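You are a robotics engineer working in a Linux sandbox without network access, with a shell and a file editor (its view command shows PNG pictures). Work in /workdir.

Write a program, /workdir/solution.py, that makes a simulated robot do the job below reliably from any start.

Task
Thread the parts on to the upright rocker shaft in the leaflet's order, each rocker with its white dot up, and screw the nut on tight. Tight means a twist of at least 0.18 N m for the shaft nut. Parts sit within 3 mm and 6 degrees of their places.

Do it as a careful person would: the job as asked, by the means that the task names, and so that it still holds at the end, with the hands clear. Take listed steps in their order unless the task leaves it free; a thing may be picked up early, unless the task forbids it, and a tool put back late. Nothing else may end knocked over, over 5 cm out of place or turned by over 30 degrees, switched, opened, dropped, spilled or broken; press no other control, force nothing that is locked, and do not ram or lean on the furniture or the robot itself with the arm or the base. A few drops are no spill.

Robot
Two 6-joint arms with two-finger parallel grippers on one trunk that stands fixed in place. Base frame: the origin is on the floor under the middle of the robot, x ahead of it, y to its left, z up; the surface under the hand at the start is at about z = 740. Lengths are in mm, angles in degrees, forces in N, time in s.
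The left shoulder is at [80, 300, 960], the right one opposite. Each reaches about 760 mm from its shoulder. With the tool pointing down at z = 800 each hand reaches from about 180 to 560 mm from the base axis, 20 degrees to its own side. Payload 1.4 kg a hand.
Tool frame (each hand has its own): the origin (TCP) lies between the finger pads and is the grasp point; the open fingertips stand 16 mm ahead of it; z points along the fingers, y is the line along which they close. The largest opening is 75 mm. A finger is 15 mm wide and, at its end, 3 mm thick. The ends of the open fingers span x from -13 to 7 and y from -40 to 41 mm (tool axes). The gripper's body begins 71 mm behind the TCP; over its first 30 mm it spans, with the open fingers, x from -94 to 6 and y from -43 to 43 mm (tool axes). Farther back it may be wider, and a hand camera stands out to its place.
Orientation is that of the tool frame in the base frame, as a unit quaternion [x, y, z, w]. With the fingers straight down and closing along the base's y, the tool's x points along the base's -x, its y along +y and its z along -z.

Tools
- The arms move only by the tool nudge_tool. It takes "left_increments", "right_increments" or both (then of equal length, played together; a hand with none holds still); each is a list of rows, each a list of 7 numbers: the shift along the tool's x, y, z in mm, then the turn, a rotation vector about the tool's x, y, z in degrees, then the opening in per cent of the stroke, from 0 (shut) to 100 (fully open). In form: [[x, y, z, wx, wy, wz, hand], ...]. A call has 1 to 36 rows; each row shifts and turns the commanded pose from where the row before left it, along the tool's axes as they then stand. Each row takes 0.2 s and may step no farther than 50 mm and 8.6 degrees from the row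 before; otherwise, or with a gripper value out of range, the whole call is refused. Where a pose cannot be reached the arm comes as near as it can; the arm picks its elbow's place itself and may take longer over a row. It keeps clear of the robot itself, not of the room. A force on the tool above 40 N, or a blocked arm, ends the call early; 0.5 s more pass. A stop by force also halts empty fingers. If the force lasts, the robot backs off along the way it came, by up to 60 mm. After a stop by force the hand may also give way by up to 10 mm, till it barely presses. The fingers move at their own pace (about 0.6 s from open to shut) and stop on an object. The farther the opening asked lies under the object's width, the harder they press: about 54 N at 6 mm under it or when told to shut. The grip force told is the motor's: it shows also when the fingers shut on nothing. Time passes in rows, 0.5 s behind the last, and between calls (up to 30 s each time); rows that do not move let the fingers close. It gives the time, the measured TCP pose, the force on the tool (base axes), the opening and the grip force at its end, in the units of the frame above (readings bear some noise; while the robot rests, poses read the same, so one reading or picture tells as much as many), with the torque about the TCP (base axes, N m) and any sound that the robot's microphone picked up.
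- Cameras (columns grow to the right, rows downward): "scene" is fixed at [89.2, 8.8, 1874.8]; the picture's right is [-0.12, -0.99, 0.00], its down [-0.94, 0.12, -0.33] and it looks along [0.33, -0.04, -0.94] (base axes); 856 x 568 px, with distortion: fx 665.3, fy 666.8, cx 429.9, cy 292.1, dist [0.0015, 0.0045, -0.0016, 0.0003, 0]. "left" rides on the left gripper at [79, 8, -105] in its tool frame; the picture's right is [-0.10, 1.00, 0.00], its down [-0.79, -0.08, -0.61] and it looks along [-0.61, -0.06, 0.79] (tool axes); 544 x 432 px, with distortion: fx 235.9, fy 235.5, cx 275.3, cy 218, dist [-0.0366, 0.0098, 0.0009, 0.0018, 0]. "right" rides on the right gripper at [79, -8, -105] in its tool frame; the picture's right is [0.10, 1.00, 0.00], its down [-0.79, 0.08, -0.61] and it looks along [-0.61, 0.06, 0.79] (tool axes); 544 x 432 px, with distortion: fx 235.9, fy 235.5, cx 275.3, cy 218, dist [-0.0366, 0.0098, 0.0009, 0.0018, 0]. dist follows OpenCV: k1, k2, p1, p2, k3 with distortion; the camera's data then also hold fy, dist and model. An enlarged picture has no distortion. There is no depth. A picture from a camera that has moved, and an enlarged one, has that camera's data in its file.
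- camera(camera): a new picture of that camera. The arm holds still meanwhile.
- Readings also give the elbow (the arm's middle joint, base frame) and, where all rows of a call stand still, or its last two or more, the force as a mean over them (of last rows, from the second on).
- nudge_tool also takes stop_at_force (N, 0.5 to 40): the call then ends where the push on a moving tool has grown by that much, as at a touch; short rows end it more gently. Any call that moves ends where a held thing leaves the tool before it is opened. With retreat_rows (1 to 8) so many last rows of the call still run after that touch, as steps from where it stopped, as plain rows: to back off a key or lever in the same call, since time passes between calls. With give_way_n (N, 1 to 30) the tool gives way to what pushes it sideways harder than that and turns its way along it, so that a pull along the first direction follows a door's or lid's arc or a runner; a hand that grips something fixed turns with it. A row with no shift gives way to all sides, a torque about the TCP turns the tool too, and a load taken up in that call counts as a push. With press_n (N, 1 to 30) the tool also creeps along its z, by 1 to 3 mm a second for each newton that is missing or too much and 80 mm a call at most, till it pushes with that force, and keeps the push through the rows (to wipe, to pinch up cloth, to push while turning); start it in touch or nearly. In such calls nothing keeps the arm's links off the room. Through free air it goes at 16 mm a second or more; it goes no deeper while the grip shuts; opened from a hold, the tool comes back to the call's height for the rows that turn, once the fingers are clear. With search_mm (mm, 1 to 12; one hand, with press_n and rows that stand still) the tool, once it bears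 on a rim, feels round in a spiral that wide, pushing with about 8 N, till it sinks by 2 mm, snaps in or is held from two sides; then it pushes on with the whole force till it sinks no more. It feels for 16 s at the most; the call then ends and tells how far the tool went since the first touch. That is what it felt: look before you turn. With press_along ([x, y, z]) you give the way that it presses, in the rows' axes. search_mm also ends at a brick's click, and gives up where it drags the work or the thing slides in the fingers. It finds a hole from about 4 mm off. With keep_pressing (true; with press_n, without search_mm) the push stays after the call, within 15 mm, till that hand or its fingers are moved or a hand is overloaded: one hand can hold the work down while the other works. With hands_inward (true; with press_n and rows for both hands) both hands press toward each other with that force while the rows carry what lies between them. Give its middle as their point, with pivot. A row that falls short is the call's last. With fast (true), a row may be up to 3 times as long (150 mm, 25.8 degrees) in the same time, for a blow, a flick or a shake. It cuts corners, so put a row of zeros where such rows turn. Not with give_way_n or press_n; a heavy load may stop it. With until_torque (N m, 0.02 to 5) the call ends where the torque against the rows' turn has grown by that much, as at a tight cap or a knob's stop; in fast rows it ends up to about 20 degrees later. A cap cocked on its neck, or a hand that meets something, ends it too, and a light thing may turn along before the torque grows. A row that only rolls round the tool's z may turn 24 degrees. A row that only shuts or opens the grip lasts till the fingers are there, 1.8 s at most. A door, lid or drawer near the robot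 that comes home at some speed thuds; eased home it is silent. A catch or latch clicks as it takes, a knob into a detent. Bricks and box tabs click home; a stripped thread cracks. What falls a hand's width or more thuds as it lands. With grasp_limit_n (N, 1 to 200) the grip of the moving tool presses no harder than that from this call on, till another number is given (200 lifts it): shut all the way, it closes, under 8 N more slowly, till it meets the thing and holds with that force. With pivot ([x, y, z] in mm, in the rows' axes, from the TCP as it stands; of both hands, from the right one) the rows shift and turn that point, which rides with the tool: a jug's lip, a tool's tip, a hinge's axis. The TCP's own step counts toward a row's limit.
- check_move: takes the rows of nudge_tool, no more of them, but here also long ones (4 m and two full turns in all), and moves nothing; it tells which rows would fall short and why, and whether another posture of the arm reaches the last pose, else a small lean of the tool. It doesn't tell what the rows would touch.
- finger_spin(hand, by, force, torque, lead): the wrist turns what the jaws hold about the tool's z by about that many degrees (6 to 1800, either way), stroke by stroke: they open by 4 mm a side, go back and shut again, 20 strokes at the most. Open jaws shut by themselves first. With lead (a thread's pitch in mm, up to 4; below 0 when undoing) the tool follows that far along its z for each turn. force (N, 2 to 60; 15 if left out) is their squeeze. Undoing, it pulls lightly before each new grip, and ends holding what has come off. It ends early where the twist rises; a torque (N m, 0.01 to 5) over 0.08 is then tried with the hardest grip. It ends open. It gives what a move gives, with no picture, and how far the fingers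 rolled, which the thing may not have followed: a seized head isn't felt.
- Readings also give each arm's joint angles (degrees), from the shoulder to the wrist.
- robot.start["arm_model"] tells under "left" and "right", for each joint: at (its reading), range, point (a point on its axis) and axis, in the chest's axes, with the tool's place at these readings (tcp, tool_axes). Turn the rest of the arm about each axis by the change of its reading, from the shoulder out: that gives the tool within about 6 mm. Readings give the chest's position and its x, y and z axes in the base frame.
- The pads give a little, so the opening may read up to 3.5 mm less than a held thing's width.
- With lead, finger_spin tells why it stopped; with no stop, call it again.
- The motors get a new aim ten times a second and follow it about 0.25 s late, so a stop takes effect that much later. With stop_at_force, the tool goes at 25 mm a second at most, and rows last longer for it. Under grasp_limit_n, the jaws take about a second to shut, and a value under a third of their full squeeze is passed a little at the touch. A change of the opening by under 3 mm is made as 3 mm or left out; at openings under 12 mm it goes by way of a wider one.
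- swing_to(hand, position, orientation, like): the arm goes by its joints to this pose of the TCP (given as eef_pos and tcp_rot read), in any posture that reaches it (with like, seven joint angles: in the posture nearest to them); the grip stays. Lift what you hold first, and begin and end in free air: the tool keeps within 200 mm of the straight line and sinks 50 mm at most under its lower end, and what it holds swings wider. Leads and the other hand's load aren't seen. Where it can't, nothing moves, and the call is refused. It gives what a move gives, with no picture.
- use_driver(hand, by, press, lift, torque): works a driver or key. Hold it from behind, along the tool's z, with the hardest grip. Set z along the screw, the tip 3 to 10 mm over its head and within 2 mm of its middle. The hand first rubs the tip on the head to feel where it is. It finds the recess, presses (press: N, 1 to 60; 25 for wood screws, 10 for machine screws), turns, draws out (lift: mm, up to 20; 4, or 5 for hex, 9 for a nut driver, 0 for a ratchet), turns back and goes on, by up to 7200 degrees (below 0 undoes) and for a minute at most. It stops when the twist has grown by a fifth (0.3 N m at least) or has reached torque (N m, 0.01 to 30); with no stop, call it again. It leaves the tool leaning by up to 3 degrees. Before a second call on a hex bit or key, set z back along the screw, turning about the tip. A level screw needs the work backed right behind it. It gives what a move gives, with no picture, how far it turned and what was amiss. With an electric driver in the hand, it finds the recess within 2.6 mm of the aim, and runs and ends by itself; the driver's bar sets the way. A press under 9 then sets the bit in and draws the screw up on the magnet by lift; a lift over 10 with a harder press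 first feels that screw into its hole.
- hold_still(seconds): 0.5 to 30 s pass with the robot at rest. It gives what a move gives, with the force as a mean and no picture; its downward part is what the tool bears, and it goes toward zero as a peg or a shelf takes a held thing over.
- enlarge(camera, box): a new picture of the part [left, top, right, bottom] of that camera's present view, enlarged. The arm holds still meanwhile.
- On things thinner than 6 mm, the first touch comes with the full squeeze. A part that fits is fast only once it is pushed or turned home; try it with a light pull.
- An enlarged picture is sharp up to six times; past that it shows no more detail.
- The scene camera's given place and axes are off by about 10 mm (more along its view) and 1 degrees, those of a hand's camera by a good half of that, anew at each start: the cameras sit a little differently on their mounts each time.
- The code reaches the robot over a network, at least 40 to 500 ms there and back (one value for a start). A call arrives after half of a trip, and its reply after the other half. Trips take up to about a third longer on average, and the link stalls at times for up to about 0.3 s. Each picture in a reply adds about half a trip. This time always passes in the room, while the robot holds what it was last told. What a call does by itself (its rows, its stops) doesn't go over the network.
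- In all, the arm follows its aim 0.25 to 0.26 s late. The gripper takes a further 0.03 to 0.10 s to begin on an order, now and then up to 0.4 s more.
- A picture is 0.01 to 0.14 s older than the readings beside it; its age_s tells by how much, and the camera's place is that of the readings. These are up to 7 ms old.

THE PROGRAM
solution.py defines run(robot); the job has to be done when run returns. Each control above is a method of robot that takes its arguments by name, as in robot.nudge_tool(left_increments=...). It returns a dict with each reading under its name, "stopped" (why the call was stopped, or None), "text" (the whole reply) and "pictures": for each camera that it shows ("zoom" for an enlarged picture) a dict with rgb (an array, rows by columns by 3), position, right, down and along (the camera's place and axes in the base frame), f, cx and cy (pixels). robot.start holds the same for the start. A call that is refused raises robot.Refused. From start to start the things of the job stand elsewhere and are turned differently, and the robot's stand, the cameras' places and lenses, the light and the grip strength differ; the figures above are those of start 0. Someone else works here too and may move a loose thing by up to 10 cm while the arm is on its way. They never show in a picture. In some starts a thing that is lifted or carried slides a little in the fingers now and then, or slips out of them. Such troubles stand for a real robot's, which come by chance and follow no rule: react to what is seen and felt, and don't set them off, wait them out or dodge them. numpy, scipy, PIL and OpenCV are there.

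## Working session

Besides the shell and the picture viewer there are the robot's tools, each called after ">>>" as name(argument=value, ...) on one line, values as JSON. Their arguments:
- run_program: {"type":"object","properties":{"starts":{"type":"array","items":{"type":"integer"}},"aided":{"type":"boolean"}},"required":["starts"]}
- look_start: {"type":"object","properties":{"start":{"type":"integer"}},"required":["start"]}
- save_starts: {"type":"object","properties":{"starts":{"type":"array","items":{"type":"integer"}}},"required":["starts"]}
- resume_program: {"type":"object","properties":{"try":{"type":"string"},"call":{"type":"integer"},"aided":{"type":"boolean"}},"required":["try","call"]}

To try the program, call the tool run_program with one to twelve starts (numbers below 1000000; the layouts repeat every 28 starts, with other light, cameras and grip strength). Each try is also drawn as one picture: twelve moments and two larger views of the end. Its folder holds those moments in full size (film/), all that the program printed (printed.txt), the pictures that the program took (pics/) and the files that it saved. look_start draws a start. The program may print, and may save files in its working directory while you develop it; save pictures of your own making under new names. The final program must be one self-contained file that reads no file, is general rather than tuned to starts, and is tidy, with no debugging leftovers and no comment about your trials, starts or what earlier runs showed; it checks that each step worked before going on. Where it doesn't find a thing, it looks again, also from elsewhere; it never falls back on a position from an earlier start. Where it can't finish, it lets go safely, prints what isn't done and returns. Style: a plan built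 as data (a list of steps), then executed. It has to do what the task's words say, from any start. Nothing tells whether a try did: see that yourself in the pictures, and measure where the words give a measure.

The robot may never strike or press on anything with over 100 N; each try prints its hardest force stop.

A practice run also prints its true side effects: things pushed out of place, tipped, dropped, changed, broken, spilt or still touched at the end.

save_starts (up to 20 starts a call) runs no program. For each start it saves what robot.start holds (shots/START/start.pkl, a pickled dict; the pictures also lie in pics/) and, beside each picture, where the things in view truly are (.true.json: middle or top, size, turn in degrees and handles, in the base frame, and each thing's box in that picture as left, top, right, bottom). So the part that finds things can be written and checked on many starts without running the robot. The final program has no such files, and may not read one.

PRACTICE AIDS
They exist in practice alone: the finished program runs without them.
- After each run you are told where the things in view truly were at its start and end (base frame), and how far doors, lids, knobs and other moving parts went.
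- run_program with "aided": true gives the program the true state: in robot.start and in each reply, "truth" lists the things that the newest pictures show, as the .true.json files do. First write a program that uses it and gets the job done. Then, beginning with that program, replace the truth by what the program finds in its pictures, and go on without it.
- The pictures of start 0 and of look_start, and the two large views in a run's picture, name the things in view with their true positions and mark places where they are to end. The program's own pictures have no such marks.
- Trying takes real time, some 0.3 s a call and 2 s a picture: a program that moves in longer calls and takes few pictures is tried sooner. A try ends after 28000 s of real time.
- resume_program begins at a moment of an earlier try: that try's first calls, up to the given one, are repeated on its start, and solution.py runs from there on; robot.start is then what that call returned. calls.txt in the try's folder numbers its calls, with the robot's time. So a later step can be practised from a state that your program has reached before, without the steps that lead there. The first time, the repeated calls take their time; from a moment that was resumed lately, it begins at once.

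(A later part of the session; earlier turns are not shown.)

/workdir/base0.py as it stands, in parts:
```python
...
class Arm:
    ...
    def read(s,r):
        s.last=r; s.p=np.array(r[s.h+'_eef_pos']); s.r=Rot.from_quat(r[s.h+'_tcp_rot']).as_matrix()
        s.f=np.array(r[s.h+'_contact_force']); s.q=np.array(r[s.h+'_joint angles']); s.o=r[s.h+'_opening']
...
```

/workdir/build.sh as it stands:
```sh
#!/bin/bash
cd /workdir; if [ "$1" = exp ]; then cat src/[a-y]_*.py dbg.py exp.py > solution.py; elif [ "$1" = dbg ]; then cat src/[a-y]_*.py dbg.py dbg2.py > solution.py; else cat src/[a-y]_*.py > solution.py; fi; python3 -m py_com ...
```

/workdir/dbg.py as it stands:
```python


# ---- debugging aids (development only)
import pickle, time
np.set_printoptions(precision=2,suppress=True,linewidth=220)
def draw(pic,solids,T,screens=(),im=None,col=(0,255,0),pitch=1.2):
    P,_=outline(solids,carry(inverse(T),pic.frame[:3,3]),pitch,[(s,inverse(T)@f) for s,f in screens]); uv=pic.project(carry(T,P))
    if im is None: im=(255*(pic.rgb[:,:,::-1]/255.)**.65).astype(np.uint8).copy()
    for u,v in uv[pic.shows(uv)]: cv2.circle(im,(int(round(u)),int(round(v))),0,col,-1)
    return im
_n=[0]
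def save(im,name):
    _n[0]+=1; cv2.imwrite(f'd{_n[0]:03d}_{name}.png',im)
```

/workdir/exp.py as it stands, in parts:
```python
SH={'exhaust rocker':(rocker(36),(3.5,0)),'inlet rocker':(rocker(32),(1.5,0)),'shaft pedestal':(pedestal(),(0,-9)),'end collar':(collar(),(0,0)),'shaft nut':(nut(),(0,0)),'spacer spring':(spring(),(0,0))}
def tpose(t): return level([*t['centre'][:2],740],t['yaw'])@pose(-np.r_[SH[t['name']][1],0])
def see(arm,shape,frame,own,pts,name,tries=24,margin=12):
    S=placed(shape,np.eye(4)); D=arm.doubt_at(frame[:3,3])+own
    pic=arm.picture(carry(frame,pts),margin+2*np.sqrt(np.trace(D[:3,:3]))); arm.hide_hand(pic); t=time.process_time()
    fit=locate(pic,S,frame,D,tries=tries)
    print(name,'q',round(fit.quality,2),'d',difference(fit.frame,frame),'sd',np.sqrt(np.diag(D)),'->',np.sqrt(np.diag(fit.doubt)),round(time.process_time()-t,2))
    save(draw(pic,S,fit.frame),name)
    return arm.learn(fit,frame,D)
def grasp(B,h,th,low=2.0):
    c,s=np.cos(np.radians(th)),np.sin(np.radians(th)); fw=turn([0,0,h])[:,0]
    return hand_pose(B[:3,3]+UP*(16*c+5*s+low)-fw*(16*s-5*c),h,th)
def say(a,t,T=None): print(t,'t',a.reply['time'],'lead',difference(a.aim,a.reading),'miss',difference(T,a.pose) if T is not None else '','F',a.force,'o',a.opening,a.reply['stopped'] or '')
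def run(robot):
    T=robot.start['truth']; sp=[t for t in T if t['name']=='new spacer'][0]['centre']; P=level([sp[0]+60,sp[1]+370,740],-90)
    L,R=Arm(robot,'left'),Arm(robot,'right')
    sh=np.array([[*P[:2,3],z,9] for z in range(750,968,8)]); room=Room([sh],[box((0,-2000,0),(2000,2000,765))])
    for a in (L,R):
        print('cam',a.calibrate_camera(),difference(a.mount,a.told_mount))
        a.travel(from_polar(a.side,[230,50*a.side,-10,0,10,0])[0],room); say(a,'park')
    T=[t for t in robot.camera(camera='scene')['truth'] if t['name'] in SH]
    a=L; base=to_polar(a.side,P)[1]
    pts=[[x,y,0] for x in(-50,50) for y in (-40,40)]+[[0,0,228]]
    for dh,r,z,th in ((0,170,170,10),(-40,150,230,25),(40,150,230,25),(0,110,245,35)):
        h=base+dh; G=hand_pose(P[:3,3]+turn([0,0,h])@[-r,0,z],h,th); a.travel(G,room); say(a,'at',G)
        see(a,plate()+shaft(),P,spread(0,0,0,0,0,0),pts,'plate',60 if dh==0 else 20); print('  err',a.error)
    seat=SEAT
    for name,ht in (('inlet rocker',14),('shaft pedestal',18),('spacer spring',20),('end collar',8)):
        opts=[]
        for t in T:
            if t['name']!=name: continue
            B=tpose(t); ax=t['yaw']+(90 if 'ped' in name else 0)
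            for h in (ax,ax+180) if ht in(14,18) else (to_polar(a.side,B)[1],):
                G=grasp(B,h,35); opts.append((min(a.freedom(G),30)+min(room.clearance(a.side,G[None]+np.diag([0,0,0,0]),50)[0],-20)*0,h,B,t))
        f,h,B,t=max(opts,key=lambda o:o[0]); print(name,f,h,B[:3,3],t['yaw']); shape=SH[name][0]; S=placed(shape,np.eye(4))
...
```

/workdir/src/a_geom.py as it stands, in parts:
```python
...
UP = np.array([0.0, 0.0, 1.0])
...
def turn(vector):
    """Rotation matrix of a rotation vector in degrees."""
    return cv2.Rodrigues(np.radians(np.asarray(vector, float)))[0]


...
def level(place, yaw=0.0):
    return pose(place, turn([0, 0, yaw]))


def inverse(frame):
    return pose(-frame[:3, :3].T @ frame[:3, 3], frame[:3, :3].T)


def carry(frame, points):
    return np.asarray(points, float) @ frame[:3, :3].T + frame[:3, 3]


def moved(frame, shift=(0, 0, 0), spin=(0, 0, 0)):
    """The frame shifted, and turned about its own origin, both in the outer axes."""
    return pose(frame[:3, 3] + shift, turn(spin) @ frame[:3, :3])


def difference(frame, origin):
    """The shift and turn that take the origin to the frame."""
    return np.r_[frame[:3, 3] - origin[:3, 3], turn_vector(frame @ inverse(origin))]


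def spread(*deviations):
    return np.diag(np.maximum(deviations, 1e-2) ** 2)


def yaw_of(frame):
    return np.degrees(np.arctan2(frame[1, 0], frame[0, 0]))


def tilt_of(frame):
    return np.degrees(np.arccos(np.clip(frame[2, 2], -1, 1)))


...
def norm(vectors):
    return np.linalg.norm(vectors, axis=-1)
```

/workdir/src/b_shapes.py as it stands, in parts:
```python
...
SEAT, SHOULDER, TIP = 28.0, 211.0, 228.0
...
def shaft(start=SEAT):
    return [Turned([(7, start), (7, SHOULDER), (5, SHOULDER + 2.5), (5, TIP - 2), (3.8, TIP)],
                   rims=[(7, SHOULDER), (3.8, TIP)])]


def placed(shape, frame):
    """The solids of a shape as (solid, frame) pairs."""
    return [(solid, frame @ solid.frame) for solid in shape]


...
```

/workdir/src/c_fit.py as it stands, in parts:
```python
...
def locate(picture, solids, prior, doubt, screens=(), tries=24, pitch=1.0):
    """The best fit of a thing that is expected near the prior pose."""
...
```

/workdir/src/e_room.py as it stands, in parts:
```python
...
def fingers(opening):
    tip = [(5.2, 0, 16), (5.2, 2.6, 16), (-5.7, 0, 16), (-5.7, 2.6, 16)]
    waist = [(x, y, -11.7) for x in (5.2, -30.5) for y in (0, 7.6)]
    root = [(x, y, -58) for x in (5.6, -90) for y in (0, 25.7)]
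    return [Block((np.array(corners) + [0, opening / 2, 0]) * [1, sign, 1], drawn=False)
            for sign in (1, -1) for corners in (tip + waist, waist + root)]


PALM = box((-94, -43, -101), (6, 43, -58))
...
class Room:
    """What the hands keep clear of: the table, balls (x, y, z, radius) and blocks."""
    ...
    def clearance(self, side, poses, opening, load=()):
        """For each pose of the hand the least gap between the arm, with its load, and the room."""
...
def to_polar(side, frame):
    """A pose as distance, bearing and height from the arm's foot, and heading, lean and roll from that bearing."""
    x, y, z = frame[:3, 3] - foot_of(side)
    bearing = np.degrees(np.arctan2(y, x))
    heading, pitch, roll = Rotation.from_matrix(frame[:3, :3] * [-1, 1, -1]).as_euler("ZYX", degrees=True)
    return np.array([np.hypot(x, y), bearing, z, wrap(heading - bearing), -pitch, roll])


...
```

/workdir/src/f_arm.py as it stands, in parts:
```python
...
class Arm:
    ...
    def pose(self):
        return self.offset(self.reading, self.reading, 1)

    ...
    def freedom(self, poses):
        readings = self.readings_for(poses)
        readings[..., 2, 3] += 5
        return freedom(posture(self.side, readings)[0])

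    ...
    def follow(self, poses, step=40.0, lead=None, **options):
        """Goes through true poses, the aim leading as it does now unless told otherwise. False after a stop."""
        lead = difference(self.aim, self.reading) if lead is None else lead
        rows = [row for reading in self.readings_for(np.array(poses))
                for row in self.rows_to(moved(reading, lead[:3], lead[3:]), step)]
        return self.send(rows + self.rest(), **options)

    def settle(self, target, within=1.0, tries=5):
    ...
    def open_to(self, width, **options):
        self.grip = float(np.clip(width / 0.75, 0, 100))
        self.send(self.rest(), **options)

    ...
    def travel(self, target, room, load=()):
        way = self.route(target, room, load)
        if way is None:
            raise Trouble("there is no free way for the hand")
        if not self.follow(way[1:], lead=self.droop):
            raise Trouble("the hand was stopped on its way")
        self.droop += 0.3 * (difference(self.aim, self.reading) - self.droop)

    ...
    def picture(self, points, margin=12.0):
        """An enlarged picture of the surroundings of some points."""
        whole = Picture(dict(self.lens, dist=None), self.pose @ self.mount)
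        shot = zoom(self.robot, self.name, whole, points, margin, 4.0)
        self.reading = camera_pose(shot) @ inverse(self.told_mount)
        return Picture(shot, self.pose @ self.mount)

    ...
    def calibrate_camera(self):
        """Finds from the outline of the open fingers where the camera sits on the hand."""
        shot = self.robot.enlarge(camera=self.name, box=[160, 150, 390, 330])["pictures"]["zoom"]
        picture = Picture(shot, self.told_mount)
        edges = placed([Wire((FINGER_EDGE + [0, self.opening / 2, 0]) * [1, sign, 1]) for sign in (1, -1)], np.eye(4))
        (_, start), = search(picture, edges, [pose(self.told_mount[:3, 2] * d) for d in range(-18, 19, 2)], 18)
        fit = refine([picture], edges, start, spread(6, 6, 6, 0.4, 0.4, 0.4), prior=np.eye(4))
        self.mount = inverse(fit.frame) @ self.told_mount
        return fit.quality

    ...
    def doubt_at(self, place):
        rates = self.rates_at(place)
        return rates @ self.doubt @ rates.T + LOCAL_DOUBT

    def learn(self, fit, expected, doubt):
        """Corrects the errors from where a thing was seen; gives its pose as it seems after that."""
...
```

>>> run_program(starts=[2], aided=true)

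```text
start 2: the program ran to its end; ended at 168 s after 104 calls; force stops 0; side effects: none; picture: runs/009_start2/film.png
truly, at the start (base frame, mm): inlet rocker middle [512.0, 92.0, 747.0], turned 135.0 degrees; shaft pedestal middle [320.0, 188.0, 749.0], turned -82.0 degrees; exhaust rocker middle [274.0, -207.0, 747.0], turned 136.0 degrees; spacer spring middle [309.0, 36.0, 750.0], turned -92.0 degrees; inlet rocker middle [639.0, 214.0, 747.0], turned -34.0 degrees; shaft pedestal middle [296.0, -109.0, 749.0], turned 145.0 degrees; exhaust rocker middle [454.0, -214.0, 747.0], turned -167.0 degrees; spacer spring middle [291.0, 265.0, 750.0], turned -9.0 degrees; inlet rocker middle [500.0, -68.0, 747.0], turned 6.0 degrees; shaft pedestal middle [429.0, 177.0, 749.0], turned 31.0 degrees; exhaust rocker middle [534.0, -235.0, 747.0], turned -89.0 degrees; end collar middle [500.0, -15.0, 744.0], turned -62.0 degrees; shaft nut middle [579.0, 0.0, 747.0], turned -127.0 degrees; new nozzle middle [435.0, -330.0, 767.0], turned 90.0 degrees; new spacer middle [345.0, -330.0, 746.0], turned 90.0 degrees; rusty spacer middle [535.0, -330.0, 746.0], turned 90.0 degrees
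truly, at the end (base frame, mm): inlet rocker middle [403.0, 41.0, 777.0], turned 145.0 degrees; shaft pedestal middle [320.0, 188.0, 749.0], turned -82.0 degrees; exhaust rocker middle [274.0, -207.0, 747.0], turned 136.0 degrees; spacer spring middle [405.0, 40.0, 812.0], turned -81.0 degrees; inlet rocker middle [639.0, 214.0, 747.0], turned -34.0 degrees; shaft pedestal middle [399.0, 47.0, 793.0], turned -138.0 degrees; exhaust rocker middle [454.0, -214.0, 747.0], turned -167.0 degrees; spacer spring middle [291.0, 265.0, 750.0], turned -9.0 degrees; inlet rocker middle [500.0, -68.0, 747.0], turned 6.0 degrees; exhaust rocker middle [534.0, -235.0, 747.0], turned -89.0 degrees; end collar middle [500.0, -15.0, 744.0], turned -62.0 degrees; shaft nut middle [579.0, 0.0, 747.0], turned -127.0 degrees; new spacer middle [345.0, -330.0, 746.0], turned 90.0 degrees; new nozzle middle [435.0, -330.0, 767.0], turned 90.0 degrees; scrap tray middle [405.0, -750.0, 755.0], turned -90.0 degrees; nozzle nut middle [555.0, -490.0, 765.0], turned 90.0 degrees
truly, parts that move: right spares cupboard door turns from 0 (shut) to 105 (open) degrees: 0 at the start, 0 to 0 on the way, 0 at the end
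1.46 1.61 1.08 0.19 0.21 1.02] -> [0.26 0.22 0.29 0.16 0.16 1.02] 0.06
down t 137.4 lead [-17.35   8.33 -40.31   2.94   3.86   0.34] miss [-13.81   6.39 -31.69   2.4    3.19   0.26] F [-3.   2.8  7. ] o 47.9 
 fine t 139.8 lead [0. 0. 0. 0. 0. 0.] miss [-21.07   8.44 -42.59   2.9    4.14  -1.05] F [ 0.8 -0.9  0.3] o 47.9 stopped in row 6 (left hand): the arm was blocked (forearm on something outside); the commanded pose is now the measured one
 fine t 142.0 lead [-23.31  11.   -43.96   3.21   4.92  -0.51] miss [-21.53  10.33 -42.45   3.19   4.73  -0.51] F [ 3.4 -1.   6.9] o 47.9 
 fine t 144.7 lead [0. 0. 0. 0. 0. 0.] miss [-21.96  11.   -43.58   3.34   4.4   -0.56] F [ 1.3 -0.4  0.7] o 47.9 stopped in row 7 (left hand): the arm was blocked (forearm on something outside); the commanded pose is now the measured one
shut t 145.8 lead [ 0.3  -0.2   0.2  -0.03  0.05  0.14] miss [-21.67  10.79 -43.4    3.32   4.44  -0.43] F [ 2.  -0.7  1.3] o 0.0 
lift t 147.4 lead [ 1.77 -3.5  11.64 -0.6  -0.88 -0.01] miss [ 1.16 -3.16 11.23 -0.58 -0.9  -0.15] F [ 3.  -0.9 -1.8] o 0.0 
over t 153.5 lead [ 1.16  1.97  9.16 -0.79 -1.01  0.68] miss [ 0.38 -0.08 -1.05 -0.02  0.16 -0.01] F [ 0.7 -1.2 -0.1] o 0.0 
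held q 0.35647886168072174 [-3.85 -4.63  1.39  1.19  4.22 -0.01] [0.76 0.68 0.7  0.9  0.67 2.  ]
shaft q 0.9411841021834865 [-0.15  1.41 -0.18  0.04 -0.01 -0.  ] [1.01 1.13 1.09 0.17 0.18 0.19] [0.44 0.37 0.55 0.14 0.15 0.19]
al t 155.4 lead [ 1.92  2.8   6.15 -0.36 -1.46  0.68] miss [ 0.85  1.11 -2.86  0.24 -0.42 -0.04] F [ 2.  -3.   1.7] o 0.0 
al t 156.7 lead [ 1.41  3.32  6.15 -0.44 -1.65  0.36] miss [-0.54  0.59  0.   -0.08 -0.19 -0.33] F [ 3.  -3.3  1.3] o 0.0 
on 10 t 158.3 lead [ 1.2   2.47  4.79 -0.44 -1.19  0.38] miss [-0.13 -0.88 -1.36  0.01  0.47  0.02] F [ 5.2 -3.8  2.2] o 0.0 
on 25 t 160.0 lead [ 1.19  2.25  2.52 -0.3  -0.65  0.43] miss [ 0.1  -0.28 -2.25  0.15  0.53  0.05] F [ 1.6 -1.1  0.9] o 0.0 
on 45 t 162.0 lead [ 2.48  0.77 -1.84 -0.16 -0.11  0.48] miss [ 1.37 -1.57 -4.39  0.16  0.55  0.05] F [0.3 0.  1.1] o 0.0 
on 70 t 164.2 lead [ 1.5   1.26 -3.62  0.06  0.33  0.59] miss [-0.88  0.41 -1.73  0.23  0.43  0.1 ] F [-0.9  0.2  2.3] o 0.0 
yaw held -63.622685441073706
silent []
back t 167.6 lead [-1.09  1.44  1.8  -0.1  -0.06  0.26] miss [-2.36  0.29  2.91  0.03 -0.15  0.01] F [ 2.1 -2.2  0. ] o 48.6 
[('inlet rocker', [403.0, 41.0, 777.0], 145.0, 0), ('spacer spring', [405.0, 40.0, 812.0], -81.0, 1), ('shaft pedestal', [399.0, 47.0, 793.0], -138.0, 1)]
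```

```bash
cd /workdir && grep -v '^  err' runs/009_start2/printed.txt | cut -c1-210 | head -75; ls runs/009_start2; cat mk.py
```

```text
cam 0.9909477918587623 [ 13.71  -2.42 -13.91  -0.26   0.1    0.18]
park t 3.7 lead [-2.56 -1.81 -0.4  -0.38 -0.05  0.09] miss  F [0.8 0.9 1.7] o 74.9 
cam 0.9740199470610771 [-3.64 -2.13  1.43  0.29  0.33  0.4 ]
park t 7.5 lead [-2.76  2.21  0.6   0.33 -0.15  0.02] miss  F [ 3.4 -1.5  0.2] o 74.9 
at t 11.9 lead [-0.03 -0.23 -1.42  0.15 -0.07  0.02] miss [ 0.74  0.31 -1.3   0.27 -0.05 -0.  ] F [ 1.7 -0.9  1.2] o 74.9 
plate q 0.76 d [-4.98  0.18 -1.09  0.73  0.7  -0.12] sd [27.39 25.47 22.18  2.87  3.32  2.6 ] -> [0.98 0.78 1.16 0.3  0.37 0.35] 1.23
at t 16.3 lead [ 0.88  0.12  0.25 -0.16  0.15 -0.03] miss [ 1.43  0.59  0.75 -0.12  0.18 -0.06] F [-3.2  0.5 -1.5] o 74.9 
plate q 0.82 d [ 2.39  1.12 -0.75  0.12 -0.08 -1.49] sd [5.04 4.85 3.02 0.74 0.86 0.42] -> [0.09 0.27 0.3  0.18 0.05 0.15] 0.4
at t 21.3 lead [ 0.05 -1.14  0.86  0.29 -0.18 -0.08] miss [ 0.17 -0.87  1.12  0.37 -0.19 -0.08] F [-0.8  4.5 -3.2] o 74.9 
plate q 0.79 d [ 6.66  4.57  1.71  0.95  0.28 -0.24] sd [3.32 2.77 1.32 0.59 0.36 0.24] -> [0.27 0.08 0.27 0.04 0.17 0.15] 0.4
at t 24.9 lead [ 0.07  1.35  0.88 -0.48 -0.26 -0.02] miss [ 0.18  1.97  0.93 -0.51 -0.22 -0.01] F [ 0.6 -0.3  0.8] o 74.9 
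plate q 0.81 d [ 3.49 -0.33  1.44 -0.12 -0.1   0.  ] sd [1.45 1.46 1.45 0.22 0.21 0.22] -> [0.2  0.16 0.27 0.09 0.11 0.13] 0.55
inlet rocker 30.0 315.0 [513.06  90.94 740.  ] 135.0
hover t 30.6 lead [-1.5  -3.13 -3.34 -0.12  0.41 -0.6 ] miss [-1.52 -3.13 -3.67  0.01  0.5  -0.59] F [-5.8  3.1  0.5] o 47.9 
part q 0.8 d [-0.79 -5.06 -2.88 -0.05  0.02 -1.09] sd [2.46 2.34 2.42 0.22 0.28 1.02] -> [0.31 0.36 0.35 0.17 0.19 0.13] 0.15
down t 33.1 lead [-4.27 -0.96 -7.41  0.05  0.84 -0.24] miss [-2.37  2.22 -3.51 -0.03  0.37  0.31] F [0.5 0.8 1.6] o 47.9 
 fine t 34.5 lead [-3.43 -0.29 -5.76 -0.08  0.61 -0.02] miss [ 0.81  0.66  1.65 -0.13 -0.23  0.22] F [ 0.6 -0.2  0.9] o 47.9 
 fine t 35.6 lead [-2.99 -0.33 -4.32 -0.2   0.38  0.21] miss [ 0.41 -0.04  1.45 -0.13 -0.23  0.22] F [-1.2 -0.1  1. ] o 47.9 
 fine t 36.8 lead [-2.84  0.04 -2.97 -0.13  0.27 -0.05] miss [ 0.13  0.37  1.33  0.07 -0.11 -0.25] F [-0.1  0.6  1.4] o 47.9 
shut t 38.5 lead [-3.14  0.34 -2.87  0.07  0.46  0.  ] miss [-0.15  0.65  1.42  0.27  0.08 -0.2 ] F [0.9 0.1 0.6] o 23.9 
lift t 40.6 lead [ 5.62 -2.66 13.31 -0.68 -1.46 -0.11] miss [ 8.39 -2.94 16.02 -0.74 -1.89 -0.12] F [-3.6  0.3 -1.9] o 23.9 
over t 47.2 lead [ 2.56 -2.25  3.54 -0.7  -1.04 -0.15] miss [-0.23 -0.05  1.05 -0.18  0.   -0.14] F [ 0.2  1.2 -0.5] o 23.9 
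held q 0.7475235031078342 [ 0.42 -0.82  0.03 -0.38  0.31  0.09] [0.51 0.43 0.22 0.34 0.29 0.17]
shaft q 0.857071437351303 [ 0.06 -0.64  0.21  0.06 -0.06  0.01] [1.25 1.27 1.2  0.19 0.2  0.2 ] [0.57 0.46 0.47 0.15 0.17 0.19]
al t 49.0 lead [ 1.5  -1.81  1.57 -0.32 -1.11 -0.17] miss [-1.23  0.88 -2.07  0.29 -0.11  0.02] F [ 1.5 -1.4  0.9] o 23.9 
al t 50.4 lead [ 0.8  -1.52  2.5  -0.54 -1.04 -0.32] miss [-0.69  0.32  0.94 -0.22  0.07 -0.15] F [ 1.3 -0.7  1.2] o 23.9 
on 10 t 51.9 lead [ 0.84 -2.06  3.11 -0.83 -1.06 -0.36] miss [ 0.03 -0.52  0.62 -0.29 -0.02 -0.04] F [ 2.5 -1.5  1.2] o 23.9 
on 25 t 53.5 lead [ 2.03 -2.73  1.98 -0.79 -1.04 -0.17] miss [ 1.17 -0.7  -1.15  0.04  0.02  0.19] F [ 1.2 -0.8  1.2] o 23.9 
on 45 t 55.4 lead [ 2.54 -2.72 -1.14 -0.77 -0.73  0.  ] miss [ 0.54 -0.01 -3.12  0.02  0.3   0.17] F [-0.2  0.8  1.3] o 23.9 
on 70 t 57.6 lead [ 2.43 -3.2  -0.74 -0.64 -0.59  0.08] miss [-0.1  -0.51  0.39  0.13  0.15  0.08] F [-1.4  1.4  1.8] o 23.9 
yaw held 142.1189536937206
: [50.1, -287.9, 1221.9]
left joints allow a turn about the tool's z of: [120.0, -120.0]
chest position: [-0.0, -0.1, 959.9]
chest axes: [[1.0, 0.0, 0.0], [0.0, 1.0, 0.0], [0.0, 0.0, 1.0]]
heard: thud ['heard']
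back t 61.3 lead [-2.71  0.35  1.25 -0.23 -0.1   0.24] miss [-3.82  2.43  2.58  0.25  0.15  0.26] F [3.3 0.  0.7] o 47.9 
[('inlet rocker', [403.0, 41.0, 777.0], 145.0, 0)]
shaft pedestal 30.0 235.0 [ 290.84 -116.37  740.  ] 145.0
hover t 67.1 lead [-0.76 -0.43 -3.08  0.01  0.54 -0.18] miss [-1.04  0.88 -2.86  0.23  0.72 -0.07] F [-3.8  3.9  0.1] o 47.9 
part q 0.88 d [-0.61 -0.84  2.61 -0.76  0.19 -0.75] sd [2.97 2.54 1.38 0.25 0.2  1.02] -> [0.13 0.16 0.16 0.14 0.14 0.15] 0.19
down t 69.6 lead [-1.82  1.33 -5.26 -0.1   0.29  0.03] miss [-0.83  1.69 -1.68 -0.39 -0.11  0.11] F [-1.   0.   1.4] o 47.9 
 fine t 71.0 lead [-2.26  2.21 -5.31  0.04  0.45  0.08] miss [-0.42  0.86 -0.04  0.14  0.16  0.05] F [-0.1 -0.8  2. ] o 47.9 
 fine t 72.1 lead [-1.89  1.48 -3.95  0.15  0.6   0.03] miss [ 0.36 -0.73  1.29  0.12  0.15 -0.05] F [ 0.5 -0.6  2.7] o 47.9 
 fine t 73.3 lead [-1.53  0.75 -2.59  0.17  0.7   0.02] miss [ 0.35 -0.73  1.31  0.02  0.1  -0.02] F [-2.2  1.7  1. ] o 47.9 
shut t 75.0 lead [-1.73  0.85 -2.69  0.17  0.7   0.02] miss [ 0.16 -0.63  1.22  0.02  0.1  -0.02] F [-1.1 -0.3  1.2] o 25.8 
lift t 77.1 lead [ 0.88 -4.22 12.26 -1.38 -0.41  0.11] miss [ 2.47 -4.96 14.92 -1.55 -1.08  0.08] F [ 0.1  0.4 -1.7] o 25.8 
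over t 84.1 lead [ 0.36 -1.33  3.79 -0.67 -0.75  0.08] miss [-0.29 -0.06  0.34 -0.26 -0.21 -0.01] F [-1.9  2.5 -2.2] o 25.8 
held q 0.8058279917166414 [-0.03 -0.83  0.2  -0.12 -0.35 -0.01] [0.18 0.17 0.09 0.17 0.16 0.26]
shaft q 0.8618585705027102 [ 0.97  0.52  0.06  0.05 -0.02 -0.01] [1.17 1.16 1.12 0.18 0.19 0.19] [0.55 0.44 0.46 0.14 0.16 0.19]
al t 86.1 lead [-0.19 -0.06 -0.93 -0.26 -0.4   0.06] miss [-0.45  1.41 -4.76  0.2   0.3  -0.07] F [ 0.8 -1.7  0.7] o 25.8 
al t 87.5 lead [ 0.47  0.33  0.11 -0.3  -0.4  -0.05] miss [ 0.67  0.38  1.04 -0.03  0.   -0.11] F [ 0.6 -0.7  0.8] o 25.8 
on 10 t 89.0 lead [ 0.09  0.66 -2.96 -0.25 -0.19 -0.18] miss [-0.36  0.34 -3.07  0.05  0.21 -0.13] F [-0.4 -0.9  1.1] o 25.8 
on 25 t 90.8 lead [ 0.4  -0.36 -3.16 -0.28 -0.18 -0.29] miss [ 0.29 -1.03 -0.22 -0.03  0.01 -0.11] F [-0.6  0.6  1.3] o 25.8 
on 45 t 92.8 lead [ 0.89 -0.65 -2.65 -0.25 -0.15 -0.12] miss [ 0.49 -0.31  0.5   0.02  0.03  0.17] F [-0.7 -0.8  1.1] o 25.8 
on 70 t 94.7 lead [ 1.64 -0.98 -1.89 -0.34 -0.45  0.04] miss [ 0.72 -0.34  0.75 -0.09 -0.3   0.16] F [-1.3  0.   0.5] o 25.8 
yaw held -127.96027855252225
: [50.1, -287.9, 1221.9]
left joints allow a turn about the tool's z of: [120.0, -120.0]
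chest position: [-0.0, -0.1, 959.9]
chest axes: [[1.0, 0.0, 0.0], [0.0, 1.0, 0.0], [0.0, 0.0, 1.0]]
heard: thud ['heard']
back t 98.2 lead [-2.66  1.4   0.87 -0.12 -0.02  0.05] miss [-3.17  1.5   3.05  0.04  0.26  0.  ] F [-0.1 -0.5  0.4] o 47.9 
[('inlet rocker', [403.0, 41.0, 777.0], 145.0, 0), ('shaft pedestal', [398.0, 47.0, 793.0], -138.0, 1)]
spacer spring 27.559953987731262 -46.67483799052921 [309.  36. 740.] -92.0
hover t 101.5 lead [-3.75  0.81 -3.36  0.43  0.27 -0.14] miss [-3.94  1.95 -3.05  0.57  0.34 -0.08] F [-0.3 -0.2  1.3] o 47.9 
part q 0.64 d [-0.63 -2.6  -0.62 -0.02 -0.01  0.04] sd [1.69 1.77 1.12 0.16 0.16 1.02] -> [0.3  0.37 0.36 0.13 0.13 1.02] 0.05
down t 103.9 lead [-2.63  0.13 -2.37  0.13  0.01  0.1 ] miss [ 1.22 -0.18  1.13 -0.45 -0.16  0.24] F [0.2 0.6 1.8] o 47.9 
 fine t 105.1 lead [-2.39  0.65 -3.5  -0.08  0.01  0.25] miss [ 0.26  0.5  -1.09 -0.22 -0.01  0.15] F [-0.5  2.5  4.5] o 47.9 
 fine t 106.2 lead [-2.25  0.97 -4.53 -0.29 -0.    0.39] miss [ 0.15  0.3  -0.99 -0.22 -0.01  0.15] F [-0.7  1.9  7. ] o 47.9 
 fine t 107.4 lead [-2.52  0.89 -5.47 -0.15  0.07  0.38] miss [-0.26 -0.12 -0.94  0.14  0.07 -0.01] F [-2.5  2.5  8.9] o 47.9 
shut t 108.8 lead [-3.92  1.99 -5.47  0.37  0.45  0.07] miss [-1.59  0.95 -0.98  0.67  0.44 -0.32] F [0.3 2.  3.8] o 20.1 
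lift t 110.9 lead [ 0.93 -3.72  5.71 -0.42 -0.53  0.06] miss [ 4.51 -5.53 10.96 -0.78 -0.94 -0.01] F [ 1.3 -1.  -2.7] o 20.1 
over t 115.5 lead [ 0.47  0.93 -0.32  0.26  0.41  0.16] miss [-0.01  0.6  -0.52  0.15  0.24  0.07] F [-3.   1.6 -2.4] o 20.1 
held q 0.7557750096790747 [ 0.21  0.04  1.59  0.65  0.7  -0.  ] [0.6  0.49 0.24 0.53 0.52 2.  ]
calls.txt
d001_plate.png
d002_plate.png
d003_plate.png
d004_plate.png
d005_part.png
d006_over.png
d007_on.png
d008_part.png
d009_over.png
d010_on.png
d011_part.png
d012_over.png
d013_on.png
d014_part.png
d015_over.png
d016_on.png
film
film.png
pics
printed.txt
solution.py
import sys,cv2,numpy as np
# mk.py out cols scale files...
out,cols,sc=sys.argv[1],int(sys.argv[2]),float(sys.argv[3])
ims=[cv2.imread(f) for f in sys.argv[4:]]
H=max(i.shape[0] for i in ims);W=max(i.shape[1] for i in ims)
o=[]
for f,i in zip(sys.argv[4:],ims):
    i=cv2.copyMakeBorder(i,0,H-i.shape[0],0,W-i.shape[1],0); i=cv2.resize(i,None,fx=sc,fy=sc,interpolation=cv2.INTER_AREA)
    cv2.putText(i,f.split('/')[-1][:-4],(4,16),0,.5,(0,255,255),1); o.append(i)
while len(o)%cols: o.append(o[0]*0)
cv2.imwrite(out,np.vstack([np.hstack(o[i:i+cols]) for i in range(0,len(o),cols)]))
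```

View /workdir/runs/009_start2/film.png

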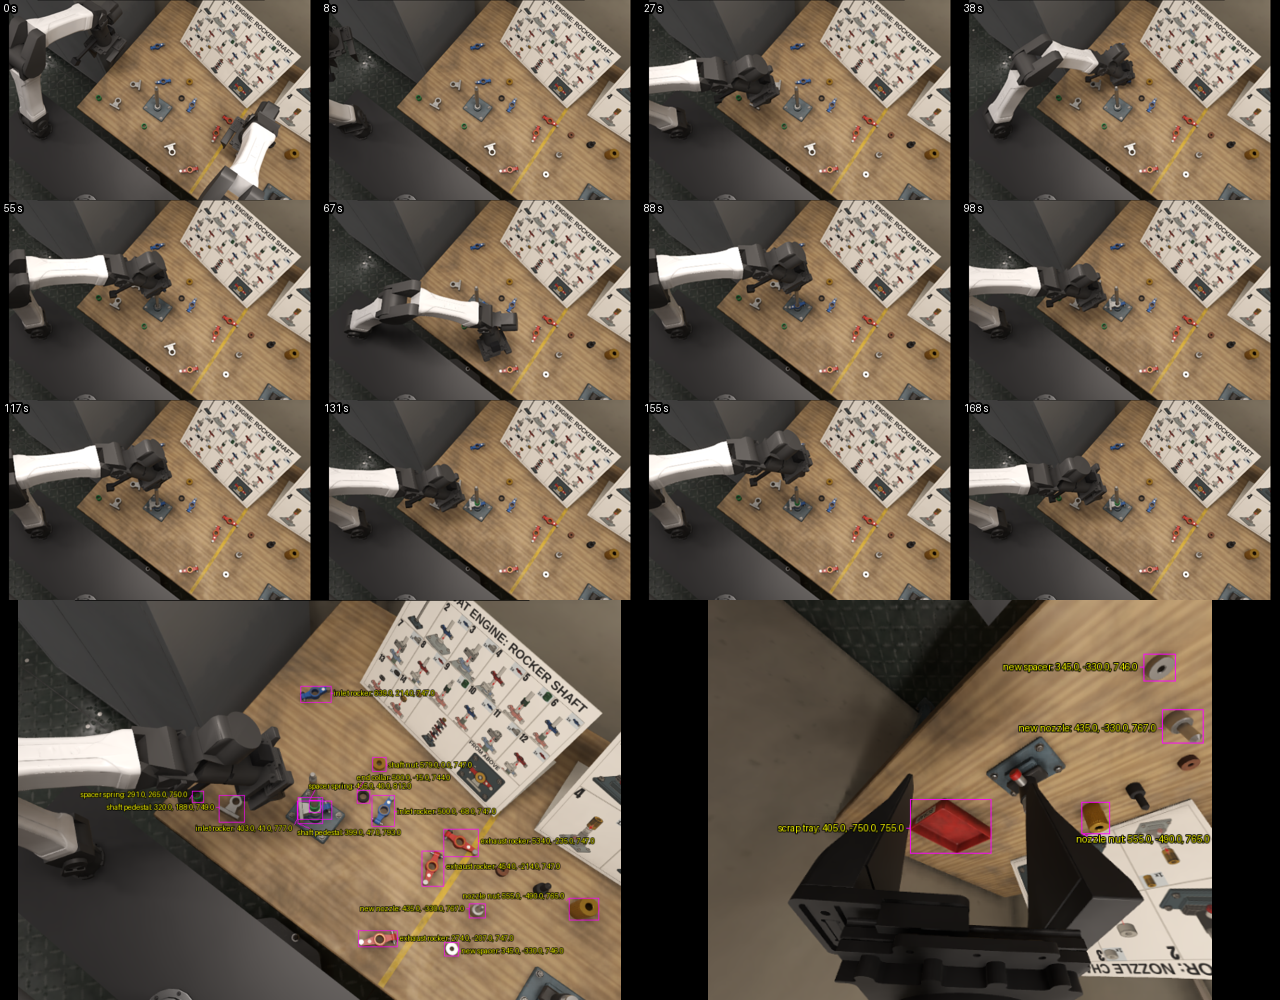

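```bash
cd /workdir && sed -i 's/^SEAT, SHOULDER, TIP = .*/SEAT, SHOULDER, TIP = 30.0, 212.0, 229.0/' src/b_shapes.py && sed -i 's/for d in range(-18, 19, 2)\], 18)/for d in range(-30, 31, 2)], 20)/; s/spread(6, 6, 6, 0.4, 0.4, 0.4), prior/spread(9, 6, 9, 0.4, 0.4, 0.4), prior/' src/f_arm.py && python3 - <<'E'
s=open('exp.py').read()
i=s.index("    seat=SEAT")
s=s[:i]+'''    seat=SEAT; balls=[sh]
    def tr(): return [(t['name'],t['centre'],t['yaw'],t['tilt']) for t in robot.camera(camera='left')['truth'] if norm(np.array(t['centre'][:2])-P[:2,3])<25]
    for name,ht,low,light in (('inlet rocker',14,4,8),('shaft pedestal',18,8,5),('spacer spring',20,8,8),('shaft nut',14,5,0)):
        opts=[]
        for t in T:
            if t['name']!=name: continue
            B=tpose(t); ax=t['yaw']+(90 if 'ped' in name else 0)
            for h in (ax,ax+180) if name[-3:] in('ker','tal') else to_polar(a.side,B)[1]+np.arange(-60,61,10):
                G=grasp(B,h,35,low); opts.append((min(a.freedom(G),30)+min(Room([sh],[]).clearance(a.side,G[None],50)[0],20)*3,h,B,t))
        f,h,B,t=max(opts,key=lambda o:o[0]); print(name,f,h,B[:3,3],t['yaw']); shape=SH[name][0]; S=placed(shape,np.eye(4))
        a.open_to(48,grasp_limit_n=200); G=moved(grasp(B,h,35,low),[0,0,55]); a.travel(G,room)
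        pp=[[x,y,z] for x in(-38,42) for y in(-32,15) for z in(0,18)] if name[-3:] in('ker','tal') else [[x,y,z] for x in(-14,14) for y in(-14,14) for z in(0,18)]
        B=see(a,shape,B,spread(1,1,0,0,0,1),pp,'part'); G=grasp(B,h,35,low)
        a.follow([moved(G,[0,0,8])],12); a.settle(G,1.5); say(a,' fine',G)
        before=inverse(a.pose)@B
        a.open_to(0); a.follow([moved(G,[0,0,60])],12)
        hh=base; th=35
        A=level(P[:3,3]+[0,0,TIP+14],yaw_of(B)-h+hh); G=A@inverse(before); a.travel(G,room); a.settle(G,1.5); say(a,'over',G)
        pic=a.picture(np.vstack([carry(A,pp),P[:3,3]+[0,0,150]]),10); scr=placed(fingers(round(a.opening))+[PALM],a.pose)
        fit=locate(pic,S,a.pose@before,spread(2,2,2,2,2,2),scr); held=inverse(a.pose)@fit.frame; print('held q',fit.quality,difference(fit.frame,a.pose@before))
        im=draw(pic,S,fit.frame,scr); top=moved(P,[0,0,TIP]); SS=placed(shaft(seat),pose([0,0,-TIP])); D=a.doubt_at(top[:3,3]); fit=locate(pic,SS,top,D,tries=8)
        print('shaft q',fit.quality,difference(fit.frame,top)); save(draw(pic,SS,fit.frame,im=im,col=(255,0,255)),'over'); top=a.learn(fit,top,D)
        G=level(top[:3,3],yaw_of(a.pose@held))@inverse(held)
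        a.follow([moved(G,[0,0,7])],6); a.follow([moved(G,[0,0,3])],6); say(a,'al',moved(G,[0,0,3])); lead=difference(a.aim,a.reading)
        def about(G,c,v): return pose(c)@pose(axes=turn(v))@pose(-c)@G
        if name=='shaft nut': break
        a.follow([moved(G,[0,0,-55])],5,lead=lead); G=moved(G,[0,0,-55]); say(a,'on',G)
        a.open_to(0,grasp_limit_n=light); print(a.reply['left_gripper_force'],a.opening); c=top[:3,3]+[0,0,-55+(ht+low)/2]; y=G[:3,1].copy()
        for k in (8,16,25):
            a.follow([about(G,c,-y*k)],6,lead=lead); say(a,'lean',about(G,c,-y*k)); print('   ',a.reply['left_torque'])
        G=about(G,c,-y*25); print(tr()); hd=inverse(G)@level(top[:3,3]+[0,0,-55],yaw_of(top@pose()) *0+yaw_of(B)-h+hh)
        pic=a.picture(carry(a.pose@hd,pp),10); scr=placed(fingers(round(a.opening))+[PALM],a.pose); fit=locate(pic,S,a.pose@hd,spread(2,2,2,2,2,2),scr); print('held',fit.quality,difference(fit.frame,a.pose@hd),yaw_of(fit.frame),tilt_of(fit.frame)); save(draw(pic,S,fit.frame,scr),'lean')
        a.open_to(0,grasp_limit_n=15)
        D=TIP-55-seat
        for d in (D*.33,D*.66,D-10,D-3,D):
            a.follow([moved(G,[0,0,-d])],8,lead=lead); say(a,'down',moved(G,[0,0,-d]))
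        print(tr()); a.open_to(a.opening+10); print(a.reply.get('heard'))
        G=moved(a.pose,-60*a.pose[:3,2]); a.follow([G],10,lead=lead); say(a,'back',G); print(tr())
        seat+=ht
    for d in (0,2,4,6,8):
        a.follow([moved(G,[0,0,-d])],3,lead=lead); say(a,f'nut {d}',moved(G,[0,0,-d]))
    print(tr()); save(draw(a.picture([a.pose[:3,3]],25),S,np.eye(4)),'nut')
    c=top[:3,3]; z=-4
    for k in range(8):
        z0=(a.pose[2,3]-G[2,3])
        way=[moved(about(G,c,UP*an),[0,0,z0-2]) for an in (np.arange(0,-51,-5) if k==0 else np.arange(50,-51,-5))]
        a.follow(way,12,lead=lead); say(a,f'stroke {k} z {a.pose[2,3]-G[2,3]:.1f}',way[-1]); print('   ',a.reply['left_torque'],a.reply.get('heard'))
        z0=(a.pose[2,3]-G[2,3]); a.open_to(40); a.follow([moved(about(G,c,UP*an),[0,0,z0]) for an in np.arange(-50,51,10)],20,lead=lead*0); print(tr()); a.open_to(0,grasp_limit_n=20)
    save(draw(a.picture([a.pose[:3,3]],25),S,np.eye(4)),'nut')
'''
s=s.replace("; print('  err',a.error)","").replace("say(a,'at',G)","").replace("; say(a,'park')","").replace("'t',a.reply['time'],","")
open('exp.py','w').write(s)
E
./build.sh exp
```

```text
(no output)
```

>>> run_program(starts=[2], aided=true)

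```text
start 2: the program ran to its end; ended at 321 s after 171 calls; force stops 0; side effects: none; picture: runs/010_start2/film.png
truly, at the start (base frame, mm): inlet rocker middle [512.0, 92.0, 747.0], turned 135.0 degrees; shaft pedestal middle [320.0, 188.0, 749.0], turned -82.0 degrees; exhaust rocker middle [274.0, -207.0, 747.0], turned 136.0 degrees; spacer spring middle [309.0, 36.0, 750.0], turned -92.0 degrees; inlet rocker middle [639.0, 214.0, 747.0], turned -34.0 degrees; shaft pedestal middle [296.0, -109.0, 749.0], turned 145.0 degrees; exhaust rocker middle [454.0, -214.0, 747.0], turned -167.0 degrees; spacer spring middle [291.0, 265.0, 750.0], turned -9.0 degrees; inlet rocker middle [500.0, -68.0, 747.0], turned 6.0 degrees; shaft pedestal middle [429.0, 177.0, 749.0], turned 31.0 degrees; exhaust rocker middle [534.0, -235.0, 747.0], turned -89.0 degrees; end collar middle [500.0, -15.0, 744.0], turned -62.0 degrees; shaft nut middle [579.0, 0.0, 747.0], turned -127.0 degrees; new nozzle middle [435.0, -330.0, 767.0], turned 90.0 degrees; new spacer middle [345.0, -330.0, 746.0], turned 90.0 degrees; rusty spacer middle [535.0, -330.0, 746.0], turned 90.0 degrees
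truly, at the end (base frame, mm): 
truly, parts that move: right spares cupboard door turns from 0 (shut) to 105 (open) degrees: 0 at the start, 0 to 0 on the way, 0 at the end
 0.09  1.37 -0.06  0.08 -0.15] F [-1.   0.3  0.3] o 47.5 
over lead [ 1.44 -1.05  8.27 -1.11 -0.85  0.07] miss [-0.16 -0.33  0.41 -0.21 -0.03  0.01] F [-0.4  0.  -2.1] o 25.8 
held q 0.7328366207495219 [ 0.56 -0.2  -2.84  0.53 -0.05 -0.  ]
shaft q 0.9206253461314788 [-0.01 -0.66  0.79  0.04 -0.01 -0.  ]
al lead [-0.11 -0.84  4.75 -1.14 -0.65  0.01] miss [-0.49  0.17  0.04  0.05  0.17 -0.21] F [ 4.1 -3.1  1.4] o 25.8 
nut 0 lead [-0.7  -0.63  1.99 -0.87 -0.28 -0.26] miss [-0.47  0.06 -2.74  0.28  0.35 -0.27] F [ 3.  -2.1  1.8] o 25.8 
nut 2 lead [-1.88  0.26 -0.01 -0.65  0.02 -0.22] miss [-1.42  0.91 -4.64  0.52  0.63 -0.23] F [ 3.  -2.8  3.1] o 25.8 
nut 4 lead [-2.96  0.95 -1.81 -0.43  0.33 -0.19] miss [-2.29  1.54 -6.35  0.77  0.91 -0.19] F [ 3.5 -2.4  2.8] o 25.8 
nut 6 lead [-3.05  0.94 -3.72 -0.07  0.59 -0.23] miss [-2.23  1.34 -8.2   1.14  1.14 -0.23] F [ 3.8 -2.8  4. ] o 25.8 
nut 8 lead [-3.63  1.92 -5.52  0.16  0.9  -0.19] miss [-2.58  2.26 -9.92  1.39  1.43 -0.19] F [ 2.8 -4.   4.4] o 25.8 
[('inlet rocker', [403.0, 41.0, 777.0], 142.0, 0), ('spacer spring', [405.0, 40.0, 812.0], -29.0, 1), ('shaft pedestal', [398.0, 46.0, 793.0], -131.0, 1), ('shaft nut', [416.0, 32.0, 977.0], -115.0, 1)]
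stroke 0 z 2.7 lead [ 1.   -1.86  2.07 -0.75  0.12 -0.53] miss [ 1.55 -1.26 -2.79  0.46  0.75 -0.55] F [-3.9  1.2 -2.3] o 25.8 
    [0.02, -0.02, 0.04] None
[]
stroke 1 z 6.2 lead [-0.32 -1.05  0.03 -0.47  0.46 -0.3 ] miss [ 0.42 -0.5  -4.75  0.75  1.05 -0.31] F [-4.6  0.9 -2.3] o 0.0 
    [0.01, -0.03, 0.05] None
[]
stroke 2 z 10.4 lead [-0.17 -0.22 -0.29 -0.24  0.44 -0.12] miss [ 0.59  0.21 -5.01  0.98  1.01 -0.12] F [-4.7  1.1 -2. ] o 0.4 
    [-0.02, -0.05, 0.06] None
[]
stroke 3 z 14.5 lead [-0.12 -0.3  -0.22 -0.31  0.36 -0.09] miss [ 0.58  0.17 -4.95  0.9   0.95 -0.1 ] F [-4.1  1.1 -2.7] o 0.0 
    [0.06, -0.05, 0.06] None
[]
stroke 4 z 18.3 lead [-0.18 -0.27 -0.19 -0.21  0.68 -0.45] miss [ 0.78  0.15 -4.94  1.03  1.26 -0.46] F [-4.   0.6 -1.5] o 0.0 
    [0.01, -0.03, 0.06] None
[]
stroke 5 z 21.3 lead [-0.03  0.06  0.26 -0.05  0.49 -0.55] miss [ 0.87  0.38 -4.44  1.18  1.05 -0.56] F [-3.9  0.9 -1.8] o 0.4 
    [0.02, -0.04, 0.02] None
[]
stroke 6 z 24.3 lead [-0.88  0.98  0.28 -0.3   0.33 -0.25] miss [-0.05  1.51 -4.4   0.91  0.92 -0.26] F [-6.7  2.2 -3.2] o 0.8 
    [0.03, -0.06, 0.04] None
[]
stroke 7 z 26.8 lead [-0.32  0.8   0.57 -0.14  0.44 -0.45] miss [ 0.6   1.2  -4.12  1.08  1.02 -0.46] F [-3.6  0.9 -1.8] o 0.0 
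    [-0.01, -0.06, 0.02] None
[]
```

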